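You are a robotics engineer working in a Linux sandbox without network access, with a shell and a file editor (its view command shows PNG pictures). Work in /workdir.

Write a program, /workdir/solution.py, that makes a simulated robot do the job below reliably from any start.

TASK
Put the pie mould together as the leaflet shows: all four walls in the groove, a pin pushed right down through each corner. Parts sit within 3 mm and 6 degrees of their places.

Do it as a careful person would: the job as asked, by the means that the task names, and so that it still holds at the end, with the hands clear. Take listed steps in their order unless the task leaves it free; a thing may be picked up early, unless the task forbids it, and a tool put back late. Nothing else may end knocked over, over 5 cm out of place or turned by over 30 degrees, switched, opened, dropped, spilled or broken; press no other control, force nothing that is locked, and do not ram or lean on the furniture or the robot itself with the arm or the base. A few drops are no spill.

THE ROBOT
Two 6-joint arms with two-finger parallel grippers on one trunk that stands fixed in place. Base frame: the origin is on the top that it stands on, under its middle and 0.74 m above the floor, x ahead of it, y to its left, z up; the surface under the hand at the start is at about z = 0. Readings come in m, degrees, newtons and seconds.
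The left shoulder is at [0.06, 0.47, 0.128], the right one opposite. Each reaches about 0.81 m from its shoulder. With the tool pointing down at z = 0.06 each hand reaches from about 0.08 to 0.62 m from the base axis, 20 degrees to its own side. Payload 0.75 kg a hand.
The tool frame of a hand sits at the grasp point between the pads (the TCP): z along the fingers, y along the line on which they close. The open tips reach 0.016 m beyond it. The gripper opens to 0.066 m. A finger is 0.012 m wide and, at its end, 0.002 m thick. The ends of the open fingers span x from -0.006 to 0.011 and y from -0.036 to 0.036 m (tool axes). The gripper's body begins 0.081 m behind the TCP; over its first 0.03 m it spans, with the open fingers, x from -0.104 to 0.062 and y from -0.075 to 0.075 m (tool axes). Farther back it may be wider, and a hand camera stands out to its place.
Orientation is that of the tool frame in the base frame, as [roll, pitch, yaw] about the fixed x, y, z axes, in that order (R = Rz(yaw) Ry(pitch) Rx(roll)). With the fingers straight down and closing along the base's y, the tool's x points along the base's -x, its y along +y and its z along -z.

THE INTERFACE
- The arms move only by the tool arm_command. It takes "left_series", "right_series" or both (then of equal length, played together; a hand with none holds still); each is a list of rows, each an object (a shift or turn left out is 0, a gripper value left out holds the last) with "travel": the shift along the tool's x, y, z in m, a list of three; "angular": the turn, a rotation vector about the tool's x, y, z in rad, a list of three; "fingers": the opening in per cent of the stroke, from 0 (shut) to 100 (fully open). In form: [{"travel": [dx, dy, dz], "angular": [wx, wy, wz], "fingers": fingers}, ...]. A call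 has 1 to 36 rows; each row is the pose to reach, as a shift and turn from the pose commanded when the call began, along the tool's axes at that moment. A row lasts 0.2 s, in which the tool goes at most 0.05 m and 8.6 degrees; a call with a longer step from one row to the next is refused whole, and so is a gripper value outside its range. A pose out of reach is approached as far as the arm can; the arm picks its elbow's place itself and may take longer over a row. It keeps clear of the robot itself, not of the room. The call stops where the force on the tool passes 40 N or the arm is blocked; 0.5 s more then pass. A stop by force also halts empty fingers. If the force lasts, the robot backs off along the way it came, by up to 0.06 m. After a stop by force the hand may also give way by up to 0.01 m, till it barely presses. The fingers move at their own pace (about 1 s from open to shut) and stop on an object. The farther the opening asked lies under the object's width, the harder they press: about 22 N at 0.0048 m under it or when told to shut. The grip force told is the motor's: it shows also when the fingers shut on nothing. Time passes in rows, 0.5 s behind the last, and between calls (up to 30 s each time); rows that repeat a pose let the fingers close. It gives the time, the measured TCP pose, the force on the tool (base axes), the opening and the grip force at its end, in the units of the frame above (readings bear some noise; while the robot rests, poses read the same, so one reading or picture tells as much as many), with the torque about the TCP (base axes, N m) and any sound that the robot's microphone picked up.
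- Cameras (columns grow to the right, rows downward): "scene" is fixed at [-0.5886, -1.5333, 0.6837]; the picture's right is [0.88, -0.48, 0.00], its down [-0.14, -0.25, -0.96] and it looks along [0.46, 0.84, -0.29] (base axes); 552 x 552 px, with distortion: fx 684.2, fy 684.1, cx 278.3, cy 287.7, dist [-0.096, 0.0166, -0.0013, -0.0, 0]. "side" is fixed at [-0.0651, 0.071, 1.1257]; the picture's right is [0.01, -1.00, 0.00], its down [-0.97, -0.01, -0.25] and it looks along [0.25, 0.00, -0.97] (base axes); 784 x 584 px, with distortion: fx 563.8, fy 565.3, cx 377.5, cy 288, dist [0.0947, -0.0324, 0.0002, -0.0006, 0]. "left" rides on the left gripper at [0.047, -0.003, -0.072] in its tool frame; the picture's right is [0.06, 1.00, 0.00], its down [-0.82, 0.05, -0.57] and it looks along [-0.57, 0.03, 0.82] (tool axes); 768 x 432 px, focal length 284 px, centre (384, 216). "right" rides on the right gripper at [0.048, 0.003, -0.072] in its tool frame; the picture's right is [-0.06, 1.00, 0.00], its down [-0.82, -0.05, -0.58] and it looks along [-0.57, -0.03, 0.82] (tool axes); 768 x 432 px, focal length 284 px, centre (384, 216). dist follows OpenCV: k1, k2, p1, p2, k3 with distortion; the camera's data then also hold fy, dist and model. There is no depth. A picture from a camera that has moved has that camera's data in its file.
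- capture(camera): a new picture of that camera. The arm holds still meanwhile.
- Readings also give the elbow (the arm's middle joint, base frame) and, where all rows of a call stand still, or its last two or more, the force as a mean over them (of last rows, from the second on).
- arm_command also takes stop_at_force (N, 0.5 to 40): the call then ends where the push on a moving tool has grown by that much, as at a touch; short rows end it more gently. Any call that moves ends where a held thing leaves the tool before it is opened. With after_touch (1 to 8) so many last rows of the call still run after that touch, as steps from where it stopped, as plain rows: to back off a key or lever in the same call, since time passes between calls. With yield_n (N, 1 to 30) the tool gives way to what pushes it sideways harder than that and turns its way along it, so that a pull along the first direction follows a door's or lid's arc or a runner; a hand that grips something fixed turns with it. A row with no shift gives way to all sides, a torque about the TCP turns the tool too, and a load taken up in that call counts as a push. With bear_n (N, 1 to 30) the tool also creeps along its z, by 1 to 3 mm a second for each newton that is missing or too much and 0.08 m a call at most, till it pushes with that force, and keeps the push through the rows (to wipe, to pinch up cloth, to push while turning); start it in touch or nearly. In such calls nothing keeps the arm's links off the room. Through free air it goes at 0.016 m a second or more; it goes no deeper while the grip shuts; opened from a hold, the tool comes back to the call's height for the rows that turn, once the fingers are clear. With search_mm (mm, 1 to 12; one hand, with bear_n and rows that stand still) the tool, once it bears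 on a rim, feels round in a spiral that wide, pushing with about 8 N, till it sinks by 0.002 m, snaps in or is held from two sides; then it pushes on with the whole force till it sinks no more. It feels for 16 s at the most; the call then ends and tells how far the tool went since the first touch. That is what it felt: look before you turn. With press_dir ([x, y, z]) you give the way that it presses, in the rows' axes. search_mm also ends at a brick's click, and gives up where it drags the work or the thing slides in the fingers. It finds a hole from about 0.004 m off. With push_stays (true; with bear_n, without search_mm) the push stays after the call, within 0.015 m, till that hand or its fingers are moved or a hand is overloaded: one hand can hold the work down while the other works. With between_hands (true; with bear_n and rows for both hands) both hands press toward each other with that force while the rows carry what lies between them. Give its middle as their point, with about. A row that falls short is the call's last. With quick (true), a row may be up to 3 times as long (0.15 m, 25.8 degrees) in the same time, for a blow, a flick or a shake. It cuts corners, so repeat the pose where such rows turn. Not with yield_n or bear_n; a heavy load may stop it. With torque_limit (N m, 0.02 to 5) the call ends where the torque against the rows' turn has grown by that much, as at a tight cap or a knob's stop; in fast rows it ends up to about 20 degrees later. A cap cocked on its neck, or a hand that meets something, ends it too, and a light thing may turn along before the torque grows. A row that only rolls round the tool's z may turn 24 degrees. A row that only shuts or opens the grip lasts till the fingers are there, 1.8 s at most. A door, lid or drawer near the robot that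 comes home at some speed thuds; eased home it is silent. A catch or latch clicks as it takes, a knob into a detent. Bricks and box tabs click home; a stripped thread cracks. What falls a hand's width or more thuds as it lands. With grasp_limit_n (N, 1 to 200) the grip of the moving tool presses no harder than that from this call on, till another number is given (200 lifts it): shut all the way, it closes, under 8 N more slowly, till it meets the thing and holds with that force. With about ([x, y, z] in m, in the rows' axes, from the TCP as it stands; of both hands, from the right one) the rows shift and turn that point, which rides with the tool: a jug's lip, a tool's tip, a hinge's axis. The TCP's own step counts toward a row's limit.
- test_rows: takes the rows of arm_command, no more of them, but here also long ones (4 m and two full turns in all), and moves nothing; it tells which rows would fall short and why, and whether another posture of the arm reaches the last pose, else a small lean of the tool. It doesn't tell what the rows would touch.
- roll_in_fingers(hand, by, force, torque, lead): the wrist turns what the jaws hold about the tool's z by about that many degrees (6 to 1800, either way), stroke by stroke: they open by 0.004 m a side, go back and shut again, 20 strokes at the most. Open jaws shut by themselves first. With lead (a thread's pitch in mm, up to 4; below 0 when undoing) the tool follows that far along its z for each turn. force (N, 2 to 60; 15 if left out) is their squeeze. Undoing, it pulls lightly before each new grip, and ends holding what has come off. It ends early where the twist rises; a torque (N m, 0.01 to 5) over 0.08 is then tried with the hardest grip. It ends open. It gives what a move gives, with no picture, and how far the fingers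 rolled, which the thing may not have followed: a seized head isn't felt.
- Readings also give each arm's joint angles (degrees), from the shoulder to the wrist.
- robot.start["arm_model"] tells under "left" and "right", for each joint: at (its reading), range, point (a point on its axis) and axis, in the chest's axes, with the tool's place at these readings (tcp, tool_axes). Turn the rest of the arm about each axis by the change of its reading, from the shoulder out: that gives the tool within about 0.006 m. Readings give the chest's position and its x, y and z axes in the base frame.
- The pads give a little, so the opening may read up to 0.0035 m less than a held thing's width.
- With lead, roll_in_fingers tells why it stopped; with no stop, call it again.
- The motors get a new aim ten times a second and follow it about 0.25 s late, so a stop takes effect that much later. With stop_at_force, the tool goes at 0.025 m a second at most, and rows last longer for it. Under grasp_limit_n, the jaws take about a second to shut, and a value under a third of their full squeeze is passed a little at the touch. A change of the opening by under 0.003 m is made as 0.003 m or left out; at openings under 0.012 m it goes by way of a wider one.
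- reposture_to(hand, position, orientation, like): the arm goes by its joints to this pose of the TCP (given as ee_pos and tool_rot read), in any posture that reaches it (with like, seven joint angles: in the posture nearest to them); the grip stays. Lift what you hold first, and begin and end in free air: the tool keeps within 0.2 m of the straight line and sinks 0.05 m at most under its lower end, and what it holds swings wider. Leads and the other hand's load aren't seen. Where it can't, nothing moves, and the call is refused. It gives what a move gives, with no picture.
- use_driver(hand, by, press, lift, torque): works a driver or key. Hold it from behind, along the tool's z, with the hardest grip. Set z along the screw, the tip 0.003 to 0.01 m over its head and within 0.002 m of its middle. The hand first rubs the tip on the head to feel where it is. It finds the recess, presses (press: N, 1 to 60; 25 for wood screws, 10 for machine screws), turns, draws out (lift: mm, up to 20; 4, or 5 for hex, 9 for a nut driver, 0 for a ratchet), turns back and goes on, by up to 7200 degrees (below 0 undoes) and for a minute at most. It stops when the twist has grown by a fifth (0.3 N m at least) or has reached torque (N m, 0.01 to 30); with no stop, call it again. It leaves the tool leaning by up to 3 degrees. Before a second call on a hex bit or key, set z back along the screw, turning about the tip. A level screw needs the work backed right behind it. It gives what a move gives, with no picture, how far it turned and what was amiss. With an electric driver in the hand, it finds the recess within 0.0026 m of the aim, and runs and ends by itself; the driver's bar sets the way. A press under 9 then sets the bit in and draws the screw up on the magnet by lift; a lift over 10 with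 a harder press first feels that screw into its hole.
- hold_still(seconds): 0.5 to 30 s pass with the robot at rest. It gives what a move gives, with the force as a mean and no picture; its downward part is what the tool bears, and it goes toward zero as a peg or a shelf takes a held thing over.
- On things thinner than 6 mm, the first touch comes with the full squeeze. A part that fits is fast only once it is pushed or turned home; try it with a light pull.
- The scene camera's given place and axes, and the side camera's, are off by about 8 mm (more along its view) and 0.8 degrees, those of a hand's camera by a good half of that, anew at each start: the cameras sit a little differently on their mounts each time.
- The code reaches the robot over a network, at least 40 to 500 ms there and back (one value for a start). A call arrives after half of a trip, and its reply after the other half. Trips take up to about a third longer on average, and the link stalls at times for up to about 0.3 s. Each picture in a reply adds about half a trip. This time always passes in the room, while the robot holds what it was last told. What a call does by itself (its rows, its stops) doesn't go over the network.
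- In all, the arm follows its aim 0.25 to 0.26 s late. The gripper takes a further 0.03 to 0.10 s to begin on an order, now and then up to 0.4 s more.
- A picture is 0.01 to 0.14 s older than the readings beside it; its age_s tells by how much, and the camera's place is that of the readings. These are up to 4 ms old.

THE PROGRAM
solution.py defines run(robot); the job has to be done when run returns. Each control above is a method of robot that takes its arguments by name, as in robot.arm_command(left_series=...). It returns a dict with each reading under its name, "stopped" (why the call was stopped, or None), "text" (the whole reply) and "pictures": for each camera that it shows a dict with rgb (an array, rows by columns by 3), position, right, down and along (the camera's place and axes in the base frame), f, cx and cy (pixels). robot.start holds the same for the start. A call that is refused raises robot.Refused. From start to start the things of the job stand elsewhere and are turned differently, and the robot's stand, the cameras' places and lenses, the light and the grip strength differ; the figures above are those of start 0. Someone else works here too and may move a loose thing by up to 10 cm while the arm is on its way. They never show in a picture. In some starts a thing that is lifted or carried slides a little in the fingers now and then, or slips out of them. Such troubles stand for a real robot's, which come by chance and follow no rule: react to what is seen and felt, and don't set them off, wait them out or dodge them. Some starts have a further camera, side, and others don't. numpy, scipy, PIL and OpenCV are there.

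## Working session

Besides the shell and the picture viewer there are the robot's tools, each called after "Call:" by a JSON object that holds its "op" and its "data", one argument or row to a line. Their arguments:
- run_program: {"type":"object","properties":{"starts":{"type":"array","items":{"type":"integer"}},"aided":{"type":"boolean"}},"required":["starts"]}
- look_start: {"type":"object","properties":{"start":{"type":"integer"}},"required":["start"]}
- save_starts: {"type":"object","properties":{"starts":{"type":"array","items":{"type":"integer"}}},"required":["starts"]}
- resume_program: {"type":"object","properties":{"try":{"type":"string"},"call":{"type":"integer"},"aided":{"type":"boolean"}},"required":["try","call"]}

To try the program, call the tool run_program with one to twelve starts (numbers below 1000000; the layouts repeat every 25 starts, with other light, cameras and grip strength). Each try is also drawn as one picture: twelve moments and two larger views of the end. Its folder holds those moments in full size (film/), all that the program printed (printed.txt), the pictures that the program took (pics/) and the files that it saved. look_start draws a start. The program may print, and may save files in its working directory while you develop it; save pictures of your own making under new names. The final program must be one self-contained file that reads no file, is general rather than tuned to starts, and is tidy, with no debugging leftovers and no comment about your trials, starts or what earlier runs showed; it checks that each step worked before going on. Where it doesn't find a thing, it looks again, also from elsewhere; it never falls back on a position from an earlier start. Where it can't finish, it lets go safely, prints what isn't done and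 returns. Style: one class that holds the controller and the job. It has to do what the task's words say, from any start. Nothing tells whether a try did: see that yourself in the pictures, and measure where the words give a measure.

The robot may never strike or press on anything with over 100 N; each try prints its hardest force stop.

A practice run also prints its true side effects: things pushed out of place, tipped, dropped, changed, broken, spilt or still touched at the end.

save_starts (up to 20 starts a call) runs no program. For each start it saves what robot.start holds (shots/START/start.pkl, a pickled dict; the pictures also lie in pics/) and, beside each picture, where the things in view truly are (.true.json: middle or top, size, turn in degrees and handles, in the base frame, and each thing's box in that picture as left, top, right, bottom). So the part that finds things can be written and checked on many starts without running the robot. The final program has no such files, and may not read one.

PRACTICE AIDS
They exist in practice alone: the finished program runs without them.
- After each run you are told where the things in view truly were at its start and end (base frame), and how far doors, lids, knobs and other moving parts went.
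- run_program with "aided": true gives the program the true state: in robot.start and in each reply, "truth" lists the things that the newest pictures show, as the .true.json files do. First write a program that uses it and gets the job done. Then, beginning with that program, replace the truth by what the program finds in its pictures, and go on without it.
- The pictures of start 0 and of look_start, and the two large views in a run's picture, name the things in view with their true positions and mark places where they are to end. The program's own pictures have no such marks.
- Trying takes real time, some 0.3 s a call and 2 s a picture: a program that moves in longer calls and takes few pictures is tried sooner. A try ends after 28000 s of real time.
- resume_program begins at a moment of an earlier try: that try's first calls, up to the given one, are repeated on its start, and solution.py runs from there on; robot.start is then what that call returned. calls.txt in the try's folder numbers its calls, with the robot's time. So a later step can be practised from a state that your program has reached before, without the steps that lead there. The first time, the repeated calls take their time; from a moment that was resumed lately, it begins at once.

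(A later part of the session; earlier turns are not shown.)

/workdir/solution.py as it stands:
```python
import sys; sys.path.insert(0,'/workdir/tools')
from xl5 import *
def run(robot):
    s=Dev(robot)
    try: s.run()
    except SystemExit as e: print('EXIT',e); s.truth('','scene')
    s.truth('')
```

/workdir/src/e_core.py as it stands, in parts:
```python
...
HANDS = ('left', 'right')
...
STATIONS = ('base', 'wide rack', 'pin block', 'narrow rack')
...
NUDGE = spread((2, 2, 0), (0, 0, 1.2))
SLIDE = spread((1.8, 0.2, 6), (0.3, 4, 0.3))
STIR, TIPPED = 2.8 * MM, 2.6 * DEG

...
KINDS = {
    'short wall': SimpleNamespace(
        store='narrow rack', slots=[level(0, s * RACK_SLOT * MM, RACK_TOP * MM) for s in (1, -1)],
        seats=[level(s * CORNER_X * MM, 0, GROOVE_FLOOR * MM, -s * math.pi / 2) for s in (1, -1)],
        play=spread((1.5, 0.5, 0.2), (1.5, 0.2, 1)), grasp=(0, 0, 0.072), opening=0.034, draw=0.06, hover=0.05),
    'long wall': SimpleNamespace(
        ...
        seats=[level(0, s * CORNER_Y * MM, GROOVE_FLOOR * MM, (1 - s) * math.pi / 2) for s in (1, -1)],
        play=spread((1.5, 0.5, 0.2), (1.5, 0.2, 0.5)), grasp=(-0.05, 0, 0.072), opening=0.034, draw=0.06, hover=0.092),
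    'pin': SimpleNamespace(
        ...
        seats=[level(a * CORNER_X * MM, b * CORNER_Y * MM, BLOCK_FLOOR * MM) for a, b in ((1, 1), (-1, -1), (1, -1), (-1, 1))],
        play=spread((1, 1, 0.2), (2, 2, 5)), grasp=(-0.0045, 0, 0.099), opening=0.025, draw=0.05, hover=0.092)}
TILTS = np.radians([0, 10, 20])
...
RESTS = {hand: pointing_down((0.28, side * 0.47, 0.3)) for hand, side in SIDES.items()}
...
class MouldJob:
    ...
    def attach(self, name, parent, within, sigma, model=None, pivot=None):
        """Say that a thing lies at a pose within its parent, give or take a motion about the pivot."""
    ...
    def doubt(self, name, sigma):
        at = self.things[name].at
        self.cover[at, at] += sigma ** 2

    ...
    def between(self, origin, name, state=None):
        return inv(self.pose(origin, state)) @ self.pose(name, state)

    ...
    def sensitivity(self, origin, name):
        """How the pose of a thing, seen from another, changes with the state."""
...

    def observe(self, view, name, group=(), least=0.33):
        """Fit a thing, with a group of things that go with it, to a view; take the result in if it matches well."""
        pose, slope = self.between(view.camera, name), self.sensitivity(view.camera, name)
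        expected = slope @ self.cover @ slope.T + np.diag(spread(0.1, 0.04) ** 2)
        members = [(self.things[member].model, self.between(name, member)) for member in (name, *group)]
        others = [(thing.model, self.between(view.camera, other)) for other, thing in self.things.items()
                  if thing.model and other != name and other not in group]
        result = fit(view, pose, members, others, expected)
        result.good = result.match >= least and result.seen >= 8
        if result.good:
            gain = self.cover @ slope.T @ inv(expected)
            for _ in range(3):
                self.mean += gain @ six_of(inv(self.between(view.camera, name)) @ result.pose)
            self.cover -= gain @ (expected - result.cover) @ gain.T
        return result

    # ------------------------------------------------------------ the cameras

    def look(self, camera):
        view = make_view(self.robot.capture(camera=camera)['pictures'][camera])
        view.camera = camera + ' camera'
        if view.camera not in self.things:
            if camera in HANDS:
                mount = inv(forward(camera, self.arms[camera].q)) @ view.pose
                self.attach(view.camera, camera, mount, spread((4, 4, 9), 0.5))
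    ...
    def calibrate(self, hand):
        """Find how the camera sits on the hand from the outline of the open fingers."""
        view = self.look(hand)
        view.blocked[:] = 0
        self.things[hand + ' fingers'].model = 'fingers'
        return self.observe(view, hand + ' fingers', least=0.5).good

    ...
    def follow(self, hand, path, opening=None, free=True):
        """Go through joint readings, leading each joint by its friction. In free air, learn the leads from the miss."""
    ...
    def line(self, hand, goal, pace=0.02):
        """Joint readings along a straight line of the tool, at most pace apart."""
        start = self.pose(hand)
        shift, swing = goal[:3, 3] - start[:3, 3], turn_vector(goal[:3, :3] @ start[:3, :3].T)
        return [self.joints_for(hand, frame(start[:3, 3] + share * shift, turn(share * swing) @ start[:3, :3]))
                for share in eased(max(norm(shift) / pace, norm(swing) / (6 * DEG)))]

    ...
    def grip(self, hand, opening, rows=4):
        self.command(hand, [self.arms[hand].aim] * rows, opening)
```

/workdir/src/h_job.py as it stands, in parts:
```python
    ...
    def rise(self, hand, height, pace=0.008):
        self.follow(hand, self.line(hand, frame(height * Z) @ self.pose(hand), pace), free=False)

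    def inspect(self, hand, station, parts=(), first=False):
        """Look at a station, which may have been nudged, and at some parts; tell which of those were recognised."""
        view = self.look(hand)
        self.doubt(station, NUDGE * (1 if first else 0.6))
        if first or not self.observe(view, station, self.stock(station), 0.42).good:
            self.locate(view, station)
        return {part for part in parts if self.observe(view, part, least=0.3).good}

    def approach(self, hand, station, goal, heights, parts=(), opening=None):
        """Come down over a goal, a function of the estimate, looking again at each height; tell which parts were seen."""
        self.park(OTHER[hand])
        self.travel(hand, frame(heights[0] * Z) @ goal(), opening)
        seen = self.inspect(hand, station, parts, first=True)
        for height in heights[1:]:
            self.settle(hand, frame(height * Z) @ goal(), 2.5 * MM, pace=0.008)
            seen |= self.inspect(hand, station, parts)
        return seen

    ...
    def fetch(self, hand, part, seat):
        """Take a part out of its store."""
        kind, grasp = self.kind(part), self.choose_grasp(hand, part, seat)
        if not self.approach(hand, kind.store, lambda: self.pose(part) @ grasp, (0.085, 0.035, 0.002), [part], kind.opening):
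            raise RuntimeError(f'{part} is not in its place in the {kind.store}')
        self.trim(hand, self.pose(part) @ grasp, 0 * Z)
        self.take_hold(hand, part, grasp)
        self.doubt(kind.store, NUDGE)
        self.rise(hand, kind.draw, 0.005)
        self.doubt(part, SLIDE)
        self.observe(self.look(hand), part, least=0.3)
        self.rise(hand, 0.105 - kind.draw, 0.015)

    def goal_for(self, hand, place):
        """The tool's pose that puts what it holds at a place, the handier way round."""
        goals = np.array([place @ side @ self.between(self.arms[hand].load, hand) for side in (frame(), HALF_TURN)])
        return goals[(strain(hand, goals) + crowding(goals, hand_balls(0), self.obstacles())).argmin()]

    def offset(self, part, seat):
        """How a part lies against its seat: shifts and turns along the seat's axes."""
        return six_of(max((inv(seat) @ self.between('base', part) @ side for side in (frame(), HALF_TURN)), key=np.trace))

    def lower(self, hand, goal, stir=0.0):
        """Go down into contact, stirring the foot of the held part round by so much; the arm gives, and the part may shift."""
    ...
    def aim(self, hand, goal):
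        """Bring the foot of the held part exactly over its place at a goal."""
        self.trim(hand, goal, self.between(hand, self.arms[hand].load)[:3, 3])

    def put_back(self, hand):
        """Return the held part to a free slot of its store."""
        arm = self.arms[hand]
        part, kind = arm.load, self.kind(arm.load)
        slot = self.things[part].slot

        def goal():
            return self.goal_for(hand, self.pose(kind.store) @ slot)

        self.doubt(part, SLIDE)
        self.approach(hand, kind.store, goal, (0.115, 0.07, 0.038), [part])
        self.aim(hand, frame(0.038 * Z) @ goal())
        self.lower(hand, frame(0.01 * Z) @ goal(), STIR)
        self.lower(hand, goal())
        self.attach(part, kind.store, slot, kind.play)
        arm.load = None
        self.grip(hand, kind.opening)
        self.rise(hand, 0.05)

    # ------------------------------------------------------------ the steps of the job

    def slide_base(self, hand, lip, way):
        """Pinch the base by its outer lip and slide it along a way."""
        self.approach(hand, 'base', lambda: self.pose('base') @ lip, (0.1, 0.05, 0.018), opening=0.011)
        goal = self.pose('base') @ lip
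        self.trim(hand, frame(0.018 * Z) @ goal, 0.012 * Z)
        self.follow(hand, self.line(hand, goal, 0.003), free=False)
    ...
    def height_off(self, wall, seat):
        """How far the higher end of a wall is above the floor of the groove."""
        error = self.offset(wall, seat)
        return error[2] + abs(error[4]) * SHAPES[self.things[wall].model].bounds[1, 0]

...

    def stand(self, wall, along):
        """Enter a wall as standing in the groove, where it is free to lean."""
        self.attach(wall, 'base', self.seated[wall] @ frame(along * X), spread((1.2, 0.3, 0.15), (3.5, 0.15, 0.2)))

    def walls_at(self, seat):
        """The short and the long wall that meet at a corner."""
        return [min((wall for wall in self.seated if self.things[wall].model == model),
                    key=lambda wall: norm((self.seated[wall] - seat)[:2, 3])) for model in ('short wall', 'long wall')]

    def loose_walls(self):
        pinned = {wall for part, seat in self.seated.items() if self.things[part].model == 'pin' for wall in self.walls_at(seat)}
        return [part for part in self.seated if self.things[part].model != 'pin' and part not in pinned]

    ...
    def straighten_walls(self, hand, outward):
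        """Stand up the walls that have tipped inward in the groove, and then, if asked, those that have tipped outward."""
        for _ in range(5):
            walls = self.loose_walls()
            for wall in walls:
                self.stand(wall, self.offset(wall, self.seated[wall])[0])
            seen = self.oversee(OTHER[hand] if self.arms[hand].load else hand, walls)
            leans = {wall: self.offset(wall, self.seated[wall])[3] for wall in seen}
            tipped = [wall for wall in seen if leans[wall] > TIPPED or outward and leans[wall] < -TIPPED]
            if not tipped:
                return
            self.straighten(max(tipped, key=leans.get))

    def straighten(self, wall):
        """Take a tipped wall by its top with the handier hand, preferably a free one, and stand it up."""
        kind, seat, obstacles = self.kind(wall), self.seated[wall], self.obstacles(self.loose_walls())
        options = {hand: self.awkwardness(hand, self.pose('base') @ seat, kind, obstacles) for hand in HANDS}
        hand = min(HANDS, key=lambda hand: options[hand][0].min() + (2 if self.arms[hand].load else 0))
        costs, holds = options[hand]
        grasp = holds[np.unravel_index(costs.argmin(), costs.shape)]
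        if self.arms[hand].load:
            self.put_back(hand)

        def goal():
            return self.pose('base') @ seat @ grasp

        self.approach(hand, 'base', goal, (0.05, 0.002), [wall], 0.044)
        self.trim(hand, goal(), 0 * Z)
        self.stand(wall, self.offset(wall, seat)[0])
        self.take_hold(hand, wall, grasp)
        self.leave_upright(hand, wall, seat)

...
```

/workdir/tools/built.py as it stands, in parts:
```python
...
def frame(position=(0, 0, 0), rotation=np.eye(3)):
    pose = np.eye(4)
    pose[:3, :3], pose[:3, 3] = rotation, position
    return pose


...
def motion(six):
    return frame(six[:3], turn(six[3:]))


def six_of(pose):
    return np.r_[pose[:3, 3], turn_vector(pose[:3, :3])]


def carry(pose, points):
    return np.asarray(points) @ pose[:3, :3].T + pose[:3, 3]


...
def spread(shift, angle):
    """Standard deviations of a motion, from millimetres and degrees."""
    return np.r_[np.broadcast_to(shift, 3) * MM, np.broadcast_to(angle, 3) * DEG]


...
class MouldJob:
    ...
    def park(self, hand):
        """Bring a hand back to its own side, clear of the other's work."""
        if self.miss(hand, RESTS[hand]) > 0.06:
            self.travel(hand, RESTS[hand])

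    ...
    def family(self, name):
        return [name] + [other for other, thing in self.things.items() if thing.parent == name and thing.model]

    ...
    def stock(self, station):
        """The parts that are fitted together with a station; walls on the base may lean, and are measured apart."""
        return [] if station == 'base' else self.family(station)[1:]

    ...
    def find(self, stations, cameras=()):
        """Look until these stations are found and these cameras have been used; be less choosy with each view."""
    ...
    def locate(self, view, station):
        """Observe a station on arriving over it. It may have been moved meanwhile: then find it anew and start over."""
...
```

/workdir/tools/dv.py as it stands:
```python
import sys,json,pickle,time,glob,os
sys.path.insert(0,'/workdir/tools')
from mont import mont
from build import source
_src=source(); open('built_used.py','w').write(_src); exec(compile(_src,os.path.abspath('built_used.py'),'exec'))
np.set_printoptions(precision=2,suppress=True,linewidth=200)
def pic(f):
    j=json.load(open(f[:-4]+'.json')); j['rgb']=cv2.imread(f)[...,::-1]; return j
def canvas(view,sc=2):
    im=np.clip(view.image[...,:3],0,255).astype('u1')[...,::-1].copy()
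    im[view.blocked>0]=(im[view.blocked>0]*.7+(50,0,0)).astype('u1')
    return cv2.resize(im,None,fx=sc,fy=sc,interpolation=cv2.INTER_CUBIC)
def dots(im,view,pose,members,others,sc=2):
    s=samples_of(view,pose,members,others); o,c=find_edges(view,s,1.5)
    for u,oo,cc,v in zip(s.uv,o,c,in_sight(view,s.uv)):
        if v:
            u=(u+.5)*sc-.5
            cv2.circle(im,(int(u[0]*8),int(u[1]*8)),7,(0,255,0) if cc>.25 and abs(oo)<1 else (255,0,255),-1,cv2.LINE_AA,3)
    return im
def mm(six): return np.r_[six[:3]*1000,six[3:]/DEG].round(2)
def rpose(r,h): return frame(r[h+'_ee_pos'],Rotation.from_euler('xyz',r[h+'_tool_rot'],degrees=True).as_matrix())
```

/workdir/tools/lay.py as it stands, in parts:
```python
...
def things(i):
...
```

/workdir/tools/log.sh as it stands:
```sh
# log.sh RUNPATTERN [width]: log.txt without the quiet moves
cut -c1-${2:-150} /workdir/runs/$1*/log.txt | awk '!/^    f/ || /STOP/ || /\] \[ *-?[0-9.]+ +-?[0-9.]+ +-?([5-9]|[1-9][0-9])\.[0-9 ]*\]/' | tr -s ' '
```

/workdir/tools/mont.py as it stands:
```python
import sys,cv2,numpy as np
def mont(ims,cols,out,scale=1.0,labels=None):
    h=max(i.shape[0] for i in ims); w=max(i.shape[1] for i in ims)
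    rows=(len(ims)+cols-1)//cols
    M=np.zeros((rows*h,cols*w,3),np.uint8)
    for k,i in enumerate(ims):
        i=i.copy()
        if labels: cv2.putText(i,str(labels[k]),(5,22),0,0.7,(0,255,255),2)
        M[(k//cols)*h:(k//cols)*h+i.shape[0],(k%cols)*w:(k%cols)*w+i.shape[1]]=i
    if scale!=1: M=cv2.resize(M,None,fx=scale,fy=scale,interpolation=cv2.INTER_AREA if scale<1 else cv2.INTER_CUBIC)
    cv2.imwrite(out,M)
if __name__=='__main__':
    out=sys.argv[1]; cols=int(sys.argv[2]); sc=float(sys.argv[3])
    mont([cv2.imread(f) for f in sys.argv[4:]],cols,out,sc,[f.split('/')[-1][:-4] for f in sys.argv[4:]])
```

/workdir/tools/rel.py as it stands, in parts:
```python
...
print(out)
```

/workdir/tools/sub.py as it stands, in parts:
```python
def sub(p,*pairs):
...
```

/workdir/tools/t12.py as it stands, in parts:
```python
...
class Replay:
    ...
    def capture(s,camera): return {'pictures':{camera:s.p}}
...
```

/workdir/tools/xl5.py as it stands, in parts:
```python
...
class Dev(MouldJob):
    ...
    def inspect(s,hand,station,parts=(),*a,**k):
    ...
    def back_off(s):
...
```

```bash
cd /workdir; sh tools/log.sh 026_start60 130 | awk '/>> fetch.*pin 2/{p=1} p' | head -120
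```

```text
>> fetch right pin 2
 search r pin block merit 1.41 m 0.59 n 297 at [ 62. -168.] 96
 o79 r pin block m 0.59 n 297 |x| 3.8 d [-1.7 -3.4 -1.9 -2.3 1. -0.1] 
 o79 r pin 2 m 0.65 n 56 |x| 0.2 d [ 0.1 0.1 -0. 0.1 0.1 0.1] 
 o80 r pin block m 0.48 n 288 |x| 1.9 d [-1.2 -3.5 -0.7 -0.5 0.1 -0.1] 
 o80 r pin 2 m 0.53 n 61 |x| 0.4 d [ 0.1 0.1 -0. 0.1 -0.1 -0.3] 
 o81 r pin block m 0.49 n 301 |x| 1.9 d [ 0.5 -2.3 1. -0.4 0. -0. ] 
 o81 r pin 2 m 0.58 n 71 |x| 0.3 d [ 0. -0. -0. -0. 0. -0.2] 
 trim [ 0. -0.1 1.1 -0.5 -0.4 -0.1]
 grip r (0, 6) 0.0028 [-0.3 0.3 3.3]
 o82 r pin 2 m 0.63 n 67 |x| 0.3 d [-2.2 -0.1 -0.8 -0. 1. -0.1] 
>> seat_pin right pin 2
 search r base merit 1.01 m 0.65 n 334 at [192. -43.] 123
 o83 r base m 0.71 n 82 |x| 0.7 d [ 1.7 2.2 0.4 0.2 -0.3 -0.3] 
 o83 r pin 2 m 0.61 n 61 |x| 0.2 d [ 0.2 -0.1 -0.6 -0.1 -0.1 -0.1] 
REL pin 2 [ 12.3 25. 103.4 -0.4 -0.2 1. ]
 o84 r base m 0.68 n 95 |x| 0.5 d [ 0.6 0. 0.6 -0. -0.2 0.1] 
 o84 r short wall 2 m 0.62 n 64 |x| 0.4 d [ 0.1 0. -0.1 0.4 0.1 0.1] 
 o84 r long wall 2 m 0.74 n 47 |x| 0.5 d [-0.4 -0. -0.2 -0.3 -0.1 0.1] 
REL short wall 2 [-0.7 0. -0. 0.3 0. 0. ]
REL long wall 2 [-0.4 -0. 0. -0.2 -0. 0. ]
 o85 r base m 0.67 n 93 |x| 0.5 d [ 0.2 -0.6 0.4 -0. -0.1 -0.1] 
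 o85 r long wall 2 m 0.75 n 35 |x| 0.3 d [-0. -0. 0. -0. -0. 0.1] 
 o85 r pin 2 m 0.45 n 61 |x| 0.6 d [ 0.2 -0.1 -0.3 -0. 0. -0.2] 
REL long wall 2 [-0.5 0. 0. -0.2 -0. 0. ]
REL pin 2 [ 0.5 -0.8 80.5 0. 0.1 -0.3]
 trim [ 0.5 -0.2 -4.2 -0.1 -0.2 0.1]
 o86 r base m 0.68 n 93 |x| 0.4 d [-0. -0.3 0.4 -0.1 -0.1 -0.2] 
 o86 r short wall 2 m 0.59 n 69 |x| 0.4 d [-0.1 0. -0. 0.4 -0. 0.1] 
REL short wall 2 [-0.7 0. -0. 0.4 0. 0. ]
 o87 r base m 0.61 n 96 |x| 0.5 d [ 0.2 -0.5 0.5 -0.1 -0.2 -0.2] 
 o87 r short wall 2 m 0.58 n 70 |x| 0.6 d [-0.3 0.1 0.2 0.6 0. 0.1] 
REL short wall 2 [-1. 0. 0. 0.5 0. 0.1]
 o88 r base m 0.62 n 99 |x| 0.5 d [ 0.2 0.4 0.1 0.1 -0. 0.4] 
 o88 r short wall 2 m 0.60 n 68 |x| 0.4 d [ 0.3 0. 0.1 0.6 -0. -0. ] 
REL short wall 2 [-0.7 0. 0. 0.5 -0. -0. ]
 o89 r base m 0.66 n 95 |x| 0.7 d [ 0.5 -1. -0.5 -0. 0.1 -0.1] 
 o89 r short wall 2 m 0.48 n 60 |x| 0.8 d [ 0.5 0.1 0.2 0.4 0.1 -0.1] 
REL short wall 2 [-0.2 0. 0. 0.3 0. -0.1]
 grip r (0.016,) 0.0157 [-0.8 -0.1 0.9]
 o90 r base m 0.69 n 143 |x| 0.7 d [ 0. 0.9 -0.4 0.2 0.1 0.1] 
 o90 r pin 2 m 0.52 n 49 |x| 0.4 d [-0.1 -0.1 -0.8 0. -0.2 -0.5] 
REL pin 2 [-0.1 -0.1 -0.8 0. -0.2 -0.5]
>> fetch right pin 3
 search r pin block merit 0.78 m 0.35 n 198 at [ 61. -170.] 96
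 o91 r pin block m 0.34 n 195 |x| 2.3 d [-0.7 -3.4 -0.8 -1.6 0.3 -0.1] 
 o91 r pin 3 m 0.61 n 66 |x| 0.9 d [-0.4 -0.2 0. -0.4 -1.5 -1.4] 
 o92 r pin block m 0.42 n 230 |x| 2.7 d [-3.6 -3.2 0.4 -0.4 1.4 -0.1] 
 o92 r pin 3 m 0.48 n 78 |x| 1.0 d [0.2 0.3 0. 0.2 0.1 0.4] 
 o93 r pin block m 0.44 n 228 |x| 1.6 d [-1.3 -1.3 -0.6 -0.4 0.2 -0.1] 
 o93 r pin 3 m 0.51 n 82 |x| 0.1 d [ 0. 0. -0. 0. -0. 0.] 
 trim [ 0.4 -0.1 0.2 -0.4 -0.2 -0.1]
 grip r (0, 6) 0.0028 [-0.2 -0.6 3.7]
 o94 r pin 3 m 0.62 n 88 |x| 0.3 d [-2.1 -0.1 0.2 -0. 1.3 -0.1] 
>> seat_pin right pin 3
 search r base None
 o95 r base m 0.63 n 24 |x| 0.7 d [ 0.6 2.8 0. 0.4 -0.1 0.1] 
 o95 r pin 3 m 0.56 n 86 |x| 0.4 d [-0.1 -0.2 -0.3 -0.1 0.2 -0.2] 
REL pin 3 [-68.3 26.4 105.3 -0.6 0.5 0.1]
 o96 r base m 0.00 n 2 |x| 0.0 d [-0. 0. 0. 0. 0. 0.] BAD
 search r base None
 o96 r base m 0.00 n 2 |x| 0.0 d [-0. 0. 0. 0. 0. 0.] BAD
!! SETBACK the base is not where it was
truth [('mould', [0.19, -0.046, 0.007], -57.0, 0), ('short', [0.14, 0.032, 0.044], -147.0, 0), ('long ', [0.159, -0.066, 0.044], 
>> find
 o97 s wide rack m 0.82 n 144 |x| 1.0 d [-0.2 2.1 -0.6 -0. 0. 0.2] 
 o97 s pin block m 0.63 n 161 |x| 1.7 d [-4.3 -0.7 0.2 0. 0. 0.6] 
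 o97 s narrow rack m 0.50 n 95 |x| 0.9 d [-1.5 1.6 -0.4 0. -0. 0.2] 
 search s base merit 1.36 m 0.55 n 558 at [193. -45.] 123
 o97 s base m 0.72 n 175 |x| 0.3 d [ 0.3 -0.2 -0.2 -0. -0. 0.1] 
>> seat_pin right pin 3
 search r base None
 o98 r base m 0.68 n 33 |x| 0.4 d [ 0.3 0.5 0.5 0.1 -0.1 0.1] 
 o98 r pin 3 m 0.54 n 88 |x| 1.4 d [-0.5 -0.7 -3.9 -0.4 0.8 -0.2] 
REL pin 3 [-69.1 29.3 96.2 -0.4 2.4 0.1]
 o99 r base m 0.00 n 0 |x| 0.0 d [ 0. -0. 0. -0. -0. -0.] BAD
 search r base None
 o99 r base m 0.00 n 0 |x| 0.0 d [ 0. -0. 0. -0. -0. -0.] BAD
!! SETBACK the base is not where it was
truth [('mould', [0.19, -0.046, 0.007], -57.0, 0), ('short', [0.14, 0.032, 0.044], -147.0, 0), ('long ', [0.159, -0.066, 0.044], 
>> find
 o100 s wide rack m 0.82 n 144 |x| 0.4 d [ 0. 0. -0.4 -0. 0. 0. ] 
 o100 s pin block m 0.63 n 161 |x| 0.2 d [-0. 0. 0.1 0. 0. 0. ] 
 o100 s narrow rack m 0.51 n 95 |x| 0.4 d [-0.1 -0.1 -0.3 0. -0. 0. ] 
 search s base merit 1.35 m 0.55 n 558 at [193. -45.] 123
 o100 s base m 0.72 n 175 |x| 0.2 d [ 0.3 -0.2 -0.2 -0. -0. 0.1] 
>> seat_pin right pin 3
 search r base None
 o101 r base m 0.62 n 34 |x| 0.5 d [ 0.1 1. 0.6 0.2 -0.1 0. ] 
 o101 r pin 3 m 0.55 n 94 |x| 1.4 d [-0.6 0.7 -3.3 0.3 0.9 -0.2] 
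REL pin 3 [-67.9 30.3 98.4 -0.2 2.4 0.3]
 o102 r base m 0.00 n 0 |x| 0.0 d [ 0. -0. 0. 0. 0. 0.] BAD
 search r base None
 o102 r base m 0.00 n 0 |x| 0.0 d [ 0. -0. 0. 0. 0. 0.] BAD
!! SETBACK the base is not where it was
truth [('mould', [0.19, -0.046, 0.007], -57.0, 0), ('short', [0.14, 0.032, 0.044], -147.0, 0), ('long ', [0.159, -0.066, 0.044], 
>> find
 o103 s wide rack m 0.83 n 144 |x| 0.3 d [ 0. 0. -0.2 -0. 0. 0. ] 
 o103 s pin block m 0.62 n 161 |x| 0.2 d [0. 0. 0.1 0. 0. 0. ] 
 o103 s narrow rack m 0.52 n 95 |x| 0.3 d [-0.1 -0.1 -0.3 0. -0. 0. ] 
 search s base merit 1.35 m 0.55 n 558 at [193. -45.] 123
 o103 s base m 0.72 n 175 |x| 0.2 d [ 0.4 -0.2 -0.1 -0. -0. 0.1] 
>> seat_pin right pin 3
!! SETBACK pin 3 has slipped out of the fingers
truth [('mould', [0.19, -0.046, 0.007], -57.0, 0), ('short', [0.14, 0.032, 0.044], -147.0, 0), ('long ', [0.159, -0.066, 0.044], 
 grip r (0.02,) 0.0199 [-0.2 -0.4 0.6]
>> fetch right pin 3
 search r pin block merit 0.87 m 0.42 n 215 at [ 59. -171.] 96
 o104 r pin block m 0.38 n 208 |x| 2.1 d [-1.9 -0.2 -1.2 0.9 -0.2 -0.3] 
 o104 r pin 3 m 0.11 n 70 |x| 1.6 d [ 0.4 0.2 0. -1.9 2.5 -0.2] BAD
 o105 r pin block m 0.42 n 237 |x| 2.6 d [ 0.9 0.6 0.8 1.2 0.1 -0.1] BAD
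 search r pin block merit 0.94 m 0.42 n 237 at [ 61. -169.] 96
 o105 r pin block m 0.42 n 237 |x| 2.6 d [ 0.9 0.6 0.8 1.2 0.1 -0.1] 
 o105 r pin 3 m 0.16 n 78 |x| 1.2 d [ 0.2 0.2 0. -1.7 1. -3.4] BAD
 o106 r pin block m 0.41 n 236 |x| 1.9 d [-0.3 0.9 -0.6 0.8 0.1 0. ] BAD
 search r pin block merit 0.99 m 0.41 n 228 at [ 58. -126.] 96
 o106 r pin block m 0.41 n 236 |x| 1.9 d [-0.3 0.9 -0.6 0.8 0.1 0. ] 
 o106 r pin 3 m 0.19 n 81 |x| 0.9 d [ 0.1 0.4 0. -1. 0.7 -2.7] BAD
!! SETBACK pin 3 is not in its place in the pin block
truth [('mould', [0.19, -0.046, 0.007], -57.0, 0), ('short', [0.14, 0.032, 0.044], -147.0, 0), ('long ', [0.159, -0.066, 0.044], 
```

```bash
cd /workdir; python tools/mont.py view/a.png 2 0.42 runs/026_start60/o084.jpg runs/026_start60/o095.jpg runs/026_start60/o096.jpg runs/026_start60/o092.jpg; python tools/rel.py 026_start60 x | cut -c1-400; python tools/rel.py 026_start62 x | cut -c1-400
```

```text
seat_wall right short 1: s1(1.3,-0.7,45,L0.2) s1(-2.1,-0.9,36,L-0) s1(1.2,-0.5,18,L-0.1) s1(-0.9,0.6,2,L-0.1) T s0
seat_wall right short 2: s2(3,2.6,46,L1) s2(-1.1,0.8,34,L0.2) s2(-0.1,1.3,20,L-0.2) s2(0.6,0.2,1,L0.4) T s0 s0
oversee left [short 1, short: s1(-0.2,0.1,0,L-0.2) s2(0.2,0,0,L-0.1) T s0 s0
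seat_wall left long 1: l1(1.9,7.4,88,L-0.9) l1(-0.3,9.5,55,L0.2) l1(0.2,9.1,18,L0.8) l1(0.4,-1.5,17,L-0.2) l1(0.5,0.6,1,L-0) T s0 l0 s6
oversee left [short 1, short: s1(0.7,0,0,L-0.3) s2(-0.2,0,0,L-5.3) l1(-0.2,0,0,L-0.2) T s0 l0 s6
seat_wall left long 2: l2(-1.1,8,87,L-0.2) l2(1.1,8.3,54,L-0.1) l2(-0.4,9.1,21,L0.2) l2(0.4,0.3,17,L-0.3) l2(-0.6,-0.6,1,L0.1) T s6 l0 s6 l0
oversee right [short 1, shor: s1(0.5,0,0,L-5.8) s2(-1,0.1,0,L-5.4) l1(0.1,-0,0,L0.1) l2(-0.2,0,0,L-0.1) T s6 l0 s6 l0
straighten short 2: s2(-0.9,0.1,0,L-5.4) s2(-1,0.1,0,L-5.3) s2(-1.5,1.6,-0,L-0.1) T s6 l0 s0 l0
oversee right [short 1, shor: s1(0.4,0,0,L-5.8) s2(-1.1,0,-0,L0.2) l1(0.3,-0,0,L0.3) l2(-0.3,0,0,L-0.3) T s6 l0 s0 l0
straighten short 1: s1(0.3,0,0,L-5.7) s1(0.3,0,0,L-5.6) s1(-0.4,-1.4,0,L-1) T s0 l0 s0 l0
oversee right [short 1, shor: s1(-0.3,-0,0,L-0.2) s2(-0.9,0,-0,L0.3) l1(0.4,-0,0,L0.1) l2(-0.4,0,0,L-0.2) T s0 l0 s0 l0
seat_pin right pin 1: p1(-73.4,-27.1,107,L-0.1) s1(0.2,0,-0,L-0.1) l1(0.3,-0,-0,L0.2) l1(0.3,-0,-0,L0.2) p1(-0.1,-1.1,83,L-0) s1(0.4,-0,0,L0.1) s1(0.6,-0,0,L0.2) s1(0.2,-0,0,L1.4) s1(0.3,0,0,L-1.1) p1(-0,0,-2,L0.4) 
oversee right [short 2, long: s2(-1.3,0,0,L0) l2(-0.1,0.1,0,L-9) T s0 l0 s0 l9
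straighten long 2: l2(-0.2,0.1,0,L-8.9) l2(-0.2,0.1,0,L-8.8) l2(-0.5,-0.2,0,L-0.1) T s0 l0 s0 l0
oversee right [short 2, long: s2(-0.6,0.1,0,L0) l2(-0.1,0,-0,L0.3) T s0 l0 s0 l0
seat_pin right pin 2: p2(12.3,25,103,L-0.4) s2(-0.7,0,-0,L0.3) l2(-0.4,-0,0,L-0.2) l2(-0.5,0,0,L-0.2) p2(0.5,-0.8,80,L0) s2(-0.7,0,-0,L0.4) s2(-1,0,0,L0.5) s2(-0.7,0,0,L0.5) s2(-0.2,0,0,L0.3) p2(-0.1,-0.1,-1,L0) 
seat_pin right pin 3: p3(-68.3,26.4,105,L-0.6) 
SETBACK the base is not wher: 
seat_pin right pin 3: p3(-69.1,29.3,96,L-0.4) 
SETBACK the base is not wher: 
seat_pin right pin 3: p3(-67.9,30.3,98,L-0.2) 
SETBACK the base is not wher: 
seat_pin right pin 3: 
SETBACK pin 3 has slipped ou: 
SETBACK pin 3 is not in its : 
SETBACK pin 3 is not in its : 
SETBACK pin 3 is not in its : 
SETBACK pin 3 is not in its : 
SETBACK pin 3 is not in its : 

seat_wall left short 1: s1(0.1,1.3,52,L0.6) s1(1.8,0.5,34,L-0) s1(1.6,0,20,L-0.1) s1(0.3,-0.3,0,L0.6) T s0
seat_wall left short 2: s2(3.7,0.4,46,L-0.8) s2(0.3,-0.1,34,L-0.1) s2(-0.3,-0.7,21,L0.4) s2(0.2,0.4,1,L-0.4) T s6 s0
oversee right [short 1, shor: s1(0.1,0,0,L-0.5) s2(0.8,0,0,L6) T s6 s0
straighten short 2: s2(0.2,0.4,0,L5.5) s2(0.1,0.3,0,L5.5) s2(-0.2,0.4,0,L0.5) T s6 s0
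oversee right [short 1, shor: s1(0.3,0,0,L-0.3) s2(-0.4,0.1,0,L-5.5) T s6 s0
seat_wall right long 1: l1(-0.9,8.6,88,L-0.1) l1(-0.5,9.4,54,L-0.2) l1(0.1,8.4,21,L0.3) l1(1,-0.1,19,L-0.4) l1(0.1,-0.3,2,L0.6) T s6 s6 l0
oversee right [short 1, shor: s1(0.2,0,0,L-5.5) s2(-0,0.1,0,L-5.4) l1(0.4,0,0,L0) T s6 s6 l0
seat_wall right long 2: l2(5.2,9.4,86,L-0.1) l2(-0.7,8.7,54,L-0.3) l2(0.5,9.3,19,L0) l2(-0,-1,16,L0.2) l2(2.1,0.9,2,L0.3) T s6 l9 s6 l9
oversee left [short 1, short: s1(0.2,-0.1,0,L-5.6) s2(-0,0,0,L-4.9) l1(0.4,0,0,L-8.7) l2(0.6,0,-0,L-8.6) T s6 l9 s6 l9
straighten short 2: s2(-0.3,0,-0,L-5.3) s2(-0.3,-0,-0,L-5.5) s2(0.2,-0.3,0,L-0.4) T s0 l9 s6 l9
oversee left [short 1, short: s1(-0,-0.1,0,L-5.7) s2(-0,0,0,L0.6) l1(0.4,0.1,0,L-8.8) l2(0.3,0,0,L-8.5) T s0 l9 s6 l9
straighten short 1: s1(0.1,-0,0,L-5.7) s1(0.2,-0,0,L-5.6) s1(-0.3,-1.3,0,L-0.3) T s0 l9 s2 l9
oversee left [short 1, short: s1(-0,-0,0,L2.2) s2(-0,0,0,L0.5) l1(0.5,0.1,0,L-8.8) l2(0.2,0,0,L-8.6) T s0 l9 s2 l9
straighten long 2: l2(0.3,0,0,L-8.6) l2(0.4,0.1,0,L-8.6) l2(-0.6,-0.5,1,L-0.4) T s0 l0 s0 l9
oversee left [short 1, short: s1(-0.2,0,-0,L-0) s2(0.2,0,0,L0.4) l1(0.4,0.1,0,L-8.8) l2(0.1,-0,0,L0.2) T s0 l0 s0 l9
straighten long 1: l1(0.3,0.1,0,L-8.8) l1(0.4,0.1,0,L-8.9) l1(-0.8,0.6,0,L1) l1(-0.8,0.5,2,L0.7) T s0 l0 s0 l0
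oversee left [short 1, short: s1(0.1,-0,-0,L0.1) s2(0.9,0,0,L0.2) l1(-0.7,0,0,L-0.2) l2(0.3,-0,0,L0.1) T s0 l0 s0 l0
seat_pin left pin 1: p1(-9.7,-23.8,102,L0.1) s1(0.5,0,0,L0.2) l1(-0.6,-0,-0,L-0.4) l1(-0.6,-0,-0,L-0.5) p1(-1.1,1.3,83,L-0.1) s1(-0.1,0,-0,L0.2) s1(-0,0,-0,L0.2) s1(0.3,0,0,L0.4) s1(1.5,0,0,L0.4) p1(-0,-0,-0,L-0) 
oversee left [short 2, long : s2(0.5,0,-0,L0.2) l2(0.4,-0,0,L0.1) T s0 l0 s0 l0
seat_pin left pin 2: p2(73.8,28,100,L0.4) s2(0.3,-0,-0,L0.2) l2(0.4,-0,0,L0.2) l2(0.4,-0,-0,L0.2) p2(-0.7,-0.3,84,L-0.2) s2(0.2,-0,-0,L0.3) s2(0.1,-0,0,L0.3) s2(-0.4,0,0,L-0) s2(-0.4,0,0,L-2.2) p2(-0.2,-0.1,-0,L-0) 
seat_pin left pin 3: p3(-8.8,26.1,100,L0.7) l2(0.7,0,0,L-0) p3(-0.3,-1.4,81,L-0) p3(0.1,-0.6,-1,L0.4) 
seat_pin left pin 4: p4(75.1,-27.9,100,L-0.1) l1(-0.6,-0,-0,L-0.4) p4(-1.7,2.6,83,L-0.1) p4(0.2,-0.2,-3,L0.2) 
```

View /workdir/view/a.png

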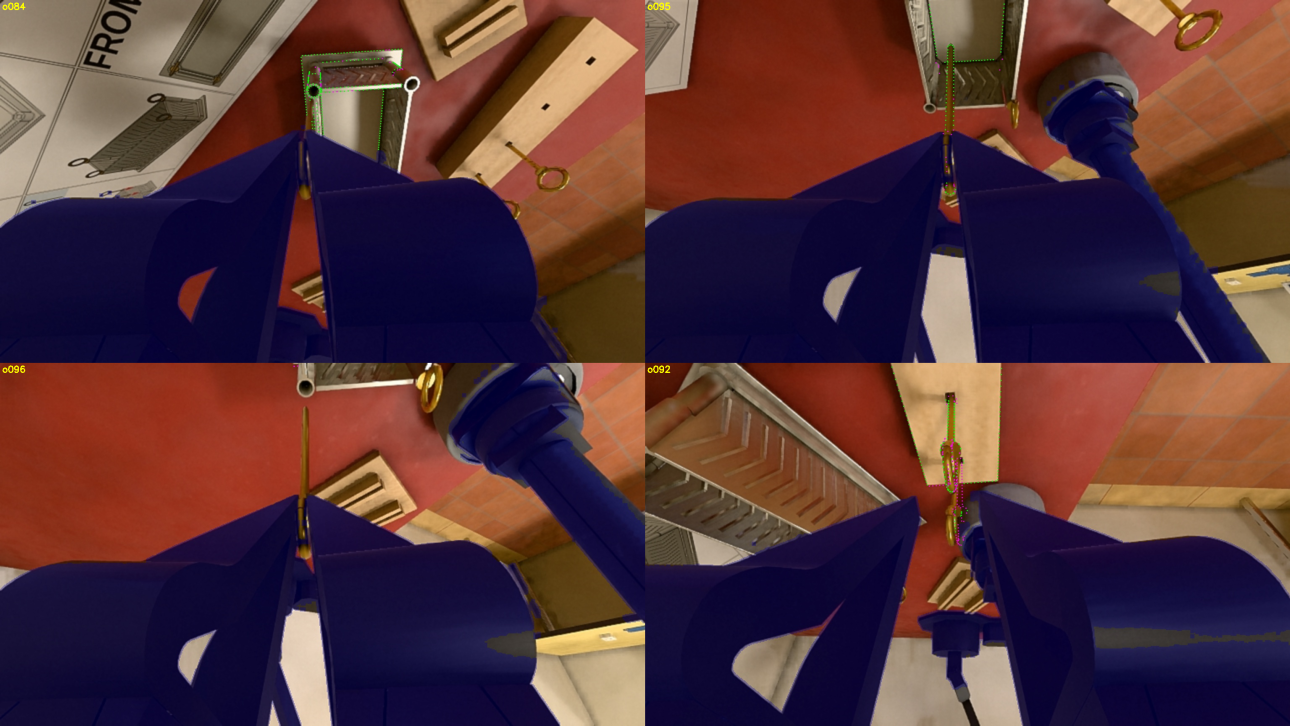

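```bash
cd /workdir; ls runs/025_start62/pics | grep png | tail -42 | tr '\n' ' '; cat tools/mont.py; cat tools/sub.py
```

```text
257_left.png 264_left.png 269_right.png 272_left.png 275_left.png 277_left.png 287_left.png 289_left.png 293_left.png 295_left.png 301_left.png 303_left.png 305_left.png 307_left.png 310_left.png 313_left.png 315_left.png 317_left.png 320_left.png 322_left.png 324_left.png 326_left.png 329_left.png 332_left.png 334_left.png 336_left.png 339_left.png 341_left.png 343_left.png 345_left.png 348_left.png 351_left.png 353_left.png 355_left.png 358_left.png 360_left.png 363_left.png 365_left.png 368_left.png 371_left.png 373_left.png 375_left.png import sys,cv2,numpy as np
def mont(ims,cols,out,scale=1.0,labels=None):
    h=max(i.shape[0] for i in ims); w=max(i.shape[1] for i in ims)
    rows=(len(ims)+cols-1)//cols
    M=np.zeros((rows*h,cols*w,3),np.uint8)
    for k,i in enumerate(ims):
        i=i.copy()
        if labels: cv2.putText(i,str(labels[k]),(5,22),0,0.7,(0,255,255),2)
        M[(k//cols)*h:(k//cols)*h+i.shape[0],(k%cols)*w:(k%cols)*w+i.shape[1]]=i
    if scale!=1: M=cv2.resize(M,None,fx=scale,fy=scale,interpolation=cv2.INTER_AREA if scale<1 else cv2.INTER_CUBIC)
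    cv2.imwrite(out,M)
if __name__=='__main__':
    out=sys.argv[1]; cols=int(sys.argv[2]); sc=float(sys.argv[3])
    mont([cv2.imread(f) for f in sys.argv[4:]],cols,out,sc,[f.split('/')[-1][:-4] for f in sys.argv[4:]])
def sub(p,*pairs):
    p='/workdir/'+p; s=open(p).read()
    for a,b in pairs:
        if isinstance(a,tuple): i=s.index(a[0]); j=s.index(a[1],i); s=s[:i]+b+s[j:]
        else: assert a in s,a; s=s.replace(a,b)
    open(p,'w').write(s)
```

```bash
cd /workdir; python - <<'E'
import sys,cv2
sys.path.insert(0,'tools')
from mont import mont
ns=[253,255,257,264,272,275,277,287,289,293,295,301]
import glob
fs=sorted(glob.glob('runs/025_start62/pics/*_left.png'))
fs=[f for f in fs if 240<=int(f.split('/')[-1][:3])<=303][-12:]
mont([cv2.imread(f)[0:300,234:534] for f in fs],4,'view/a.png',1.0,[f.split('/')[-1][:3] for f in fs])
E
```

```text
(no output)
```

View /workdir/view/a.png

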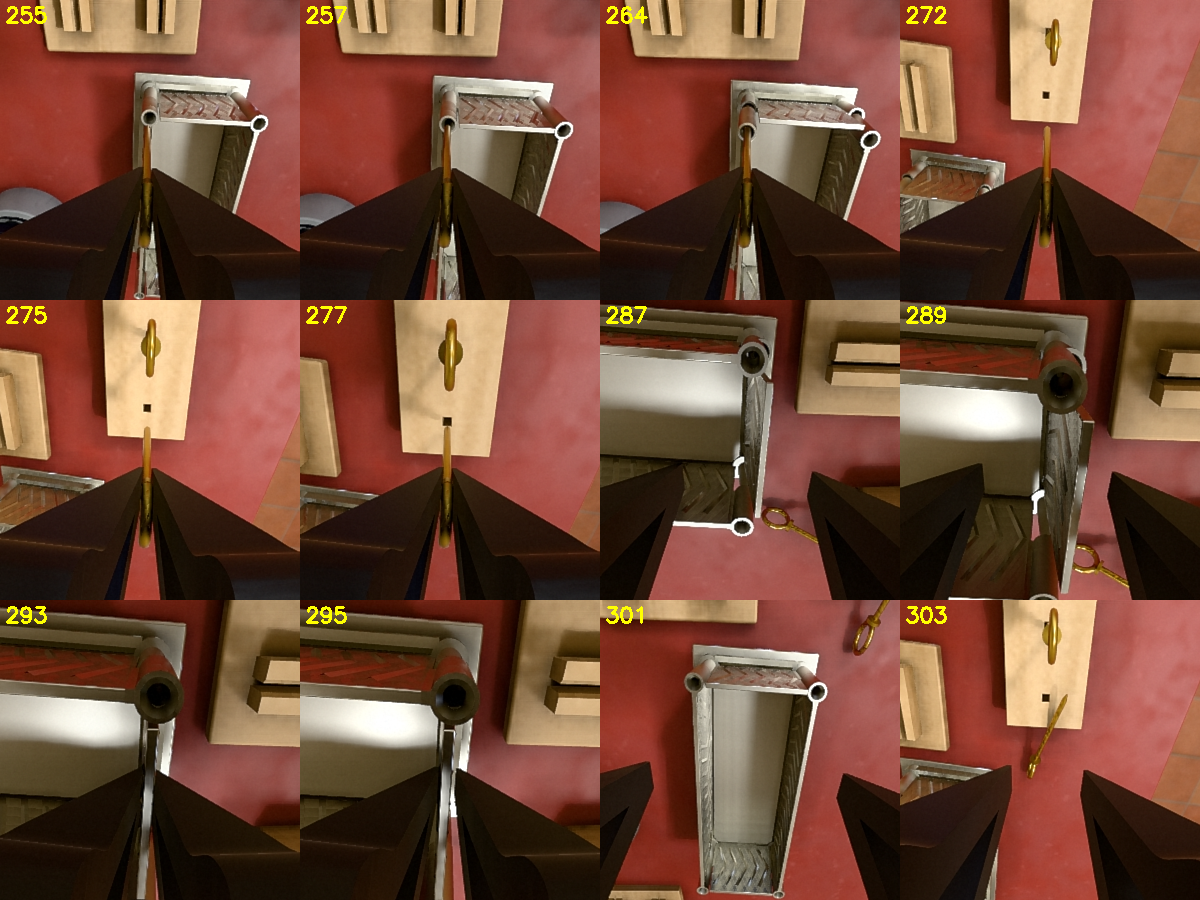

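```bash
cd /workdir
python - <<'E'
import sys; sys.path.insert(0,'tools')
from sub import sub
sub('src/e_core.py',
(('    def observe(self','    # ------------------------------------------------------------ the cameras'),
'''    def observe(self, view, name, group=(), least=0.33, mishap=None):
        """Fit a thing, with a group of things that go with it, to a view; take the result in if it matches well.

        A mishap is a wider doubt about the thing, which is taken in only if it explains the view clearly better."""
        pose, slope, at = self.between(view.camera, name), self.sensitivity(view.camera, name), self.things[name].at
        members = [(self.things[member].model, self.between(name, member)) for member in (name, *group)]
        others = [(thing.model, self.between(view.camera, other)) for other, thing in self.things.items()
                  if thing.model and other != name and other not in group]
        expected = slope @ self.cover @ slope.T + np.diag(spread(0.1, 0.04) ** 2)
        result = fit(view, pose, members, others, expected)
        if mishap is not None:
            wider = expected + (slope[:, at] * mishap ** 2) @ slope[:, at].T
            rival = fit(view, pose, members, others, wider)
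            if rival.score > result.score + 4 and rival.match >= least:
                result, expected = rival, wider
                self.doubt(name, mishap)
        result.good = result.match >= least and result.seen >= 8
        if result.good:
            gain = self.cover @ slope.T @ inv(expected)
            for _ in range(3):
                self.mean += gain @ six_of(inv(self.between(view.camera, name)) @ result.pose)
            self.cover -= gain @ (expected - result.cover) @ gain.T
        return result

'''),
("STIR, TIPPED =","PERCH = spread((0, 0, 5), (0, 3, 0))\nSTIR, TIPPED ="))
sub('src/h_job.py',
(('    def inspect(self','    def approach('),
'''    def inspect(self, hand, station, parts=(), first=False):
        """Look at a station, which may have been nudged, and at some parts; tell which of those were recognised."""
        view = self.look(hand)
        self.doubt(station, NUDGE * (1 if first else 0.6))
        result = None if first else self.observe(view, station, self.stock(station), 0.36)
        if first or not result.good and result.seen > 20:
            self.locate(view, station)
        mishaps = {self.arms[hand].load: SLIDE, **{wall: PERCH for wall in self.loose_walls()}}
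        return {part for part in parts if self.observe(view, part, least=0.3, mishap=mishaps.get(part)).good}

'''),
(('    def put_back(self','    # ------------------------------------------------------------ the steps'),
'''    def put_back(self, hand):
        """Return the held part to its slot in the store."""
        arm = self.arms[hand]
        part, kind, slot = arm.load, self.kind(arm.load), self.things[arm.load].slot

        def goal(up=0.0):
            return self.goal_for(hand, frame(up * Z) @ self.pose(kind.store) @ slot)

        for _ in range(4):
            self.doubt(part, SLIDE)
            self.approach(hand, kind.store, goal, (0.115, 0.07, kind.rim + 0.008), [part])
            self.aim(hand, goal(kind.rim + 0.006))
            self.lower(hand, goal(kind.rim - 0.008), 0.0 if kind is KINDS['pin'] else STIR)
            self.lower(hand, goal(0.008))
            self.inspect(hand, kind.store, [part])
            error = self.offset(part, slot, kind.store)
            if error[2] < 0.012 and norm(error[:2]) < 0.005:
                self.lower(hand, goal())
                self.attach(part, kind.store, slot, kind.play)
                arm.load = None
                self.grip(hand, kind.opening)
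                return self.rise(hand, 0.05)
            self.rise(hand, 0.06)
        raise RuntimeError(f'{part} does not go back into the {kind.store}')

'''),
('''    def offset(self, part, seat):''','''    def offset(self, part, seat, station='base'):'''),
("max((inv(seat) @ self.between('base', part) @ side","max((inv(seat) @ self.between(station, part) @ side"),
('''            tipped = [wall for wall in seen if leans[wall] > TIPPED or outward and leans[wall] < -TIPPED]
''','''            tipped = [wall for wall in seen if leans[wall] > TIPPED or outward and leans[wall] < -TIPPED
                      or self.height_off(wall, self.seated[wall]) > 5 * MM]
'''),
('''        self.stand(wall, self.offset(wall, seat)[0])
        self.take_hold''','''        self.stand(wall, self.offset(wall, seat)[0], self.offset(wall, seat)[[2, 4]])
        self.take_hold'''),
(('    def stand(self','    def walls_at'),
'''    def stand(self, wall, along, perch=(0, 0)):
        """Enter a wall as standing in the groove, where it is free to lean; a perch is the height and pitch it is caught at."""
        place = self.seated[wall] @ motion((along, 0, perch[0], 0, perch[1], 0))
        self.attach(wall, 'base', place, spread((1.2, 0.3, 0.15), (3.5, 0.15, 0.2)))

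'''),
)
sub('src/e_core.py',
("opening=0.034, draw=0.06, hover=0.05)","opening=0.034, rim=0.0165, hover=0.05)"),
("opening=0.034, draw=0.06, hover=0.092)","opening=0.034, rim=0.0165, hover=0.092)"),
("opening=0.025, draw=0.05, hover=0.092)","opening=0.025, rim=0.03, hover=0.092)"))
sub('src/h_job.py',("self.rise(hand, kind.draw, 0.005)","self.rise(hand, 0.055, 0.005)"),("self.rise(hand, 0.105 - kind.draw, 0.015)","self.rise(hand, 0.05, 0.015)"))
E
cat > tools/x8.py <<'E'
from xl5 import *
class T(Dev):
    def who(s,part):
        c=carry(s.pose(part),Z*.045); return min(s.robot.capture(camera='side')['truth'],key=lambda x:norm(x['centre']-c)+(0 if part.split()[0] in x['name'] else 1))
    def build(s):
        for hand in HANDS: s.follow(hand,s.line(hand,RESTS[hand])); s.calibrate(hand)
        s.find(STATIONS,HANDS)
        s.hands={m:'left' if s.pose(k.store)[1,3]>0 else 'right' for m,k in KINDS.items()}
        for m,k in KINDS.items():
            for part in s.family(k.store)[1:]:
                hand=s.hands[m]
                try:
                    s.fetch(hand,part,k.seats[0]); s.park(hand); s.put_back(hand); s.park(hand); t=s.who(part); print(part,t['centre'][2],t['tilt'],end='; ')
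                except RuntimeError as e: print(e); s.back_off()
                if s.arms[hand].load: return
def run(robot): T(robot).run()
E
echo "import sys; sys.path.insert(0,'/workdir/tools')
from x8 import run" > solution.py; python -c "import solution"
```

```text
(no output)
```

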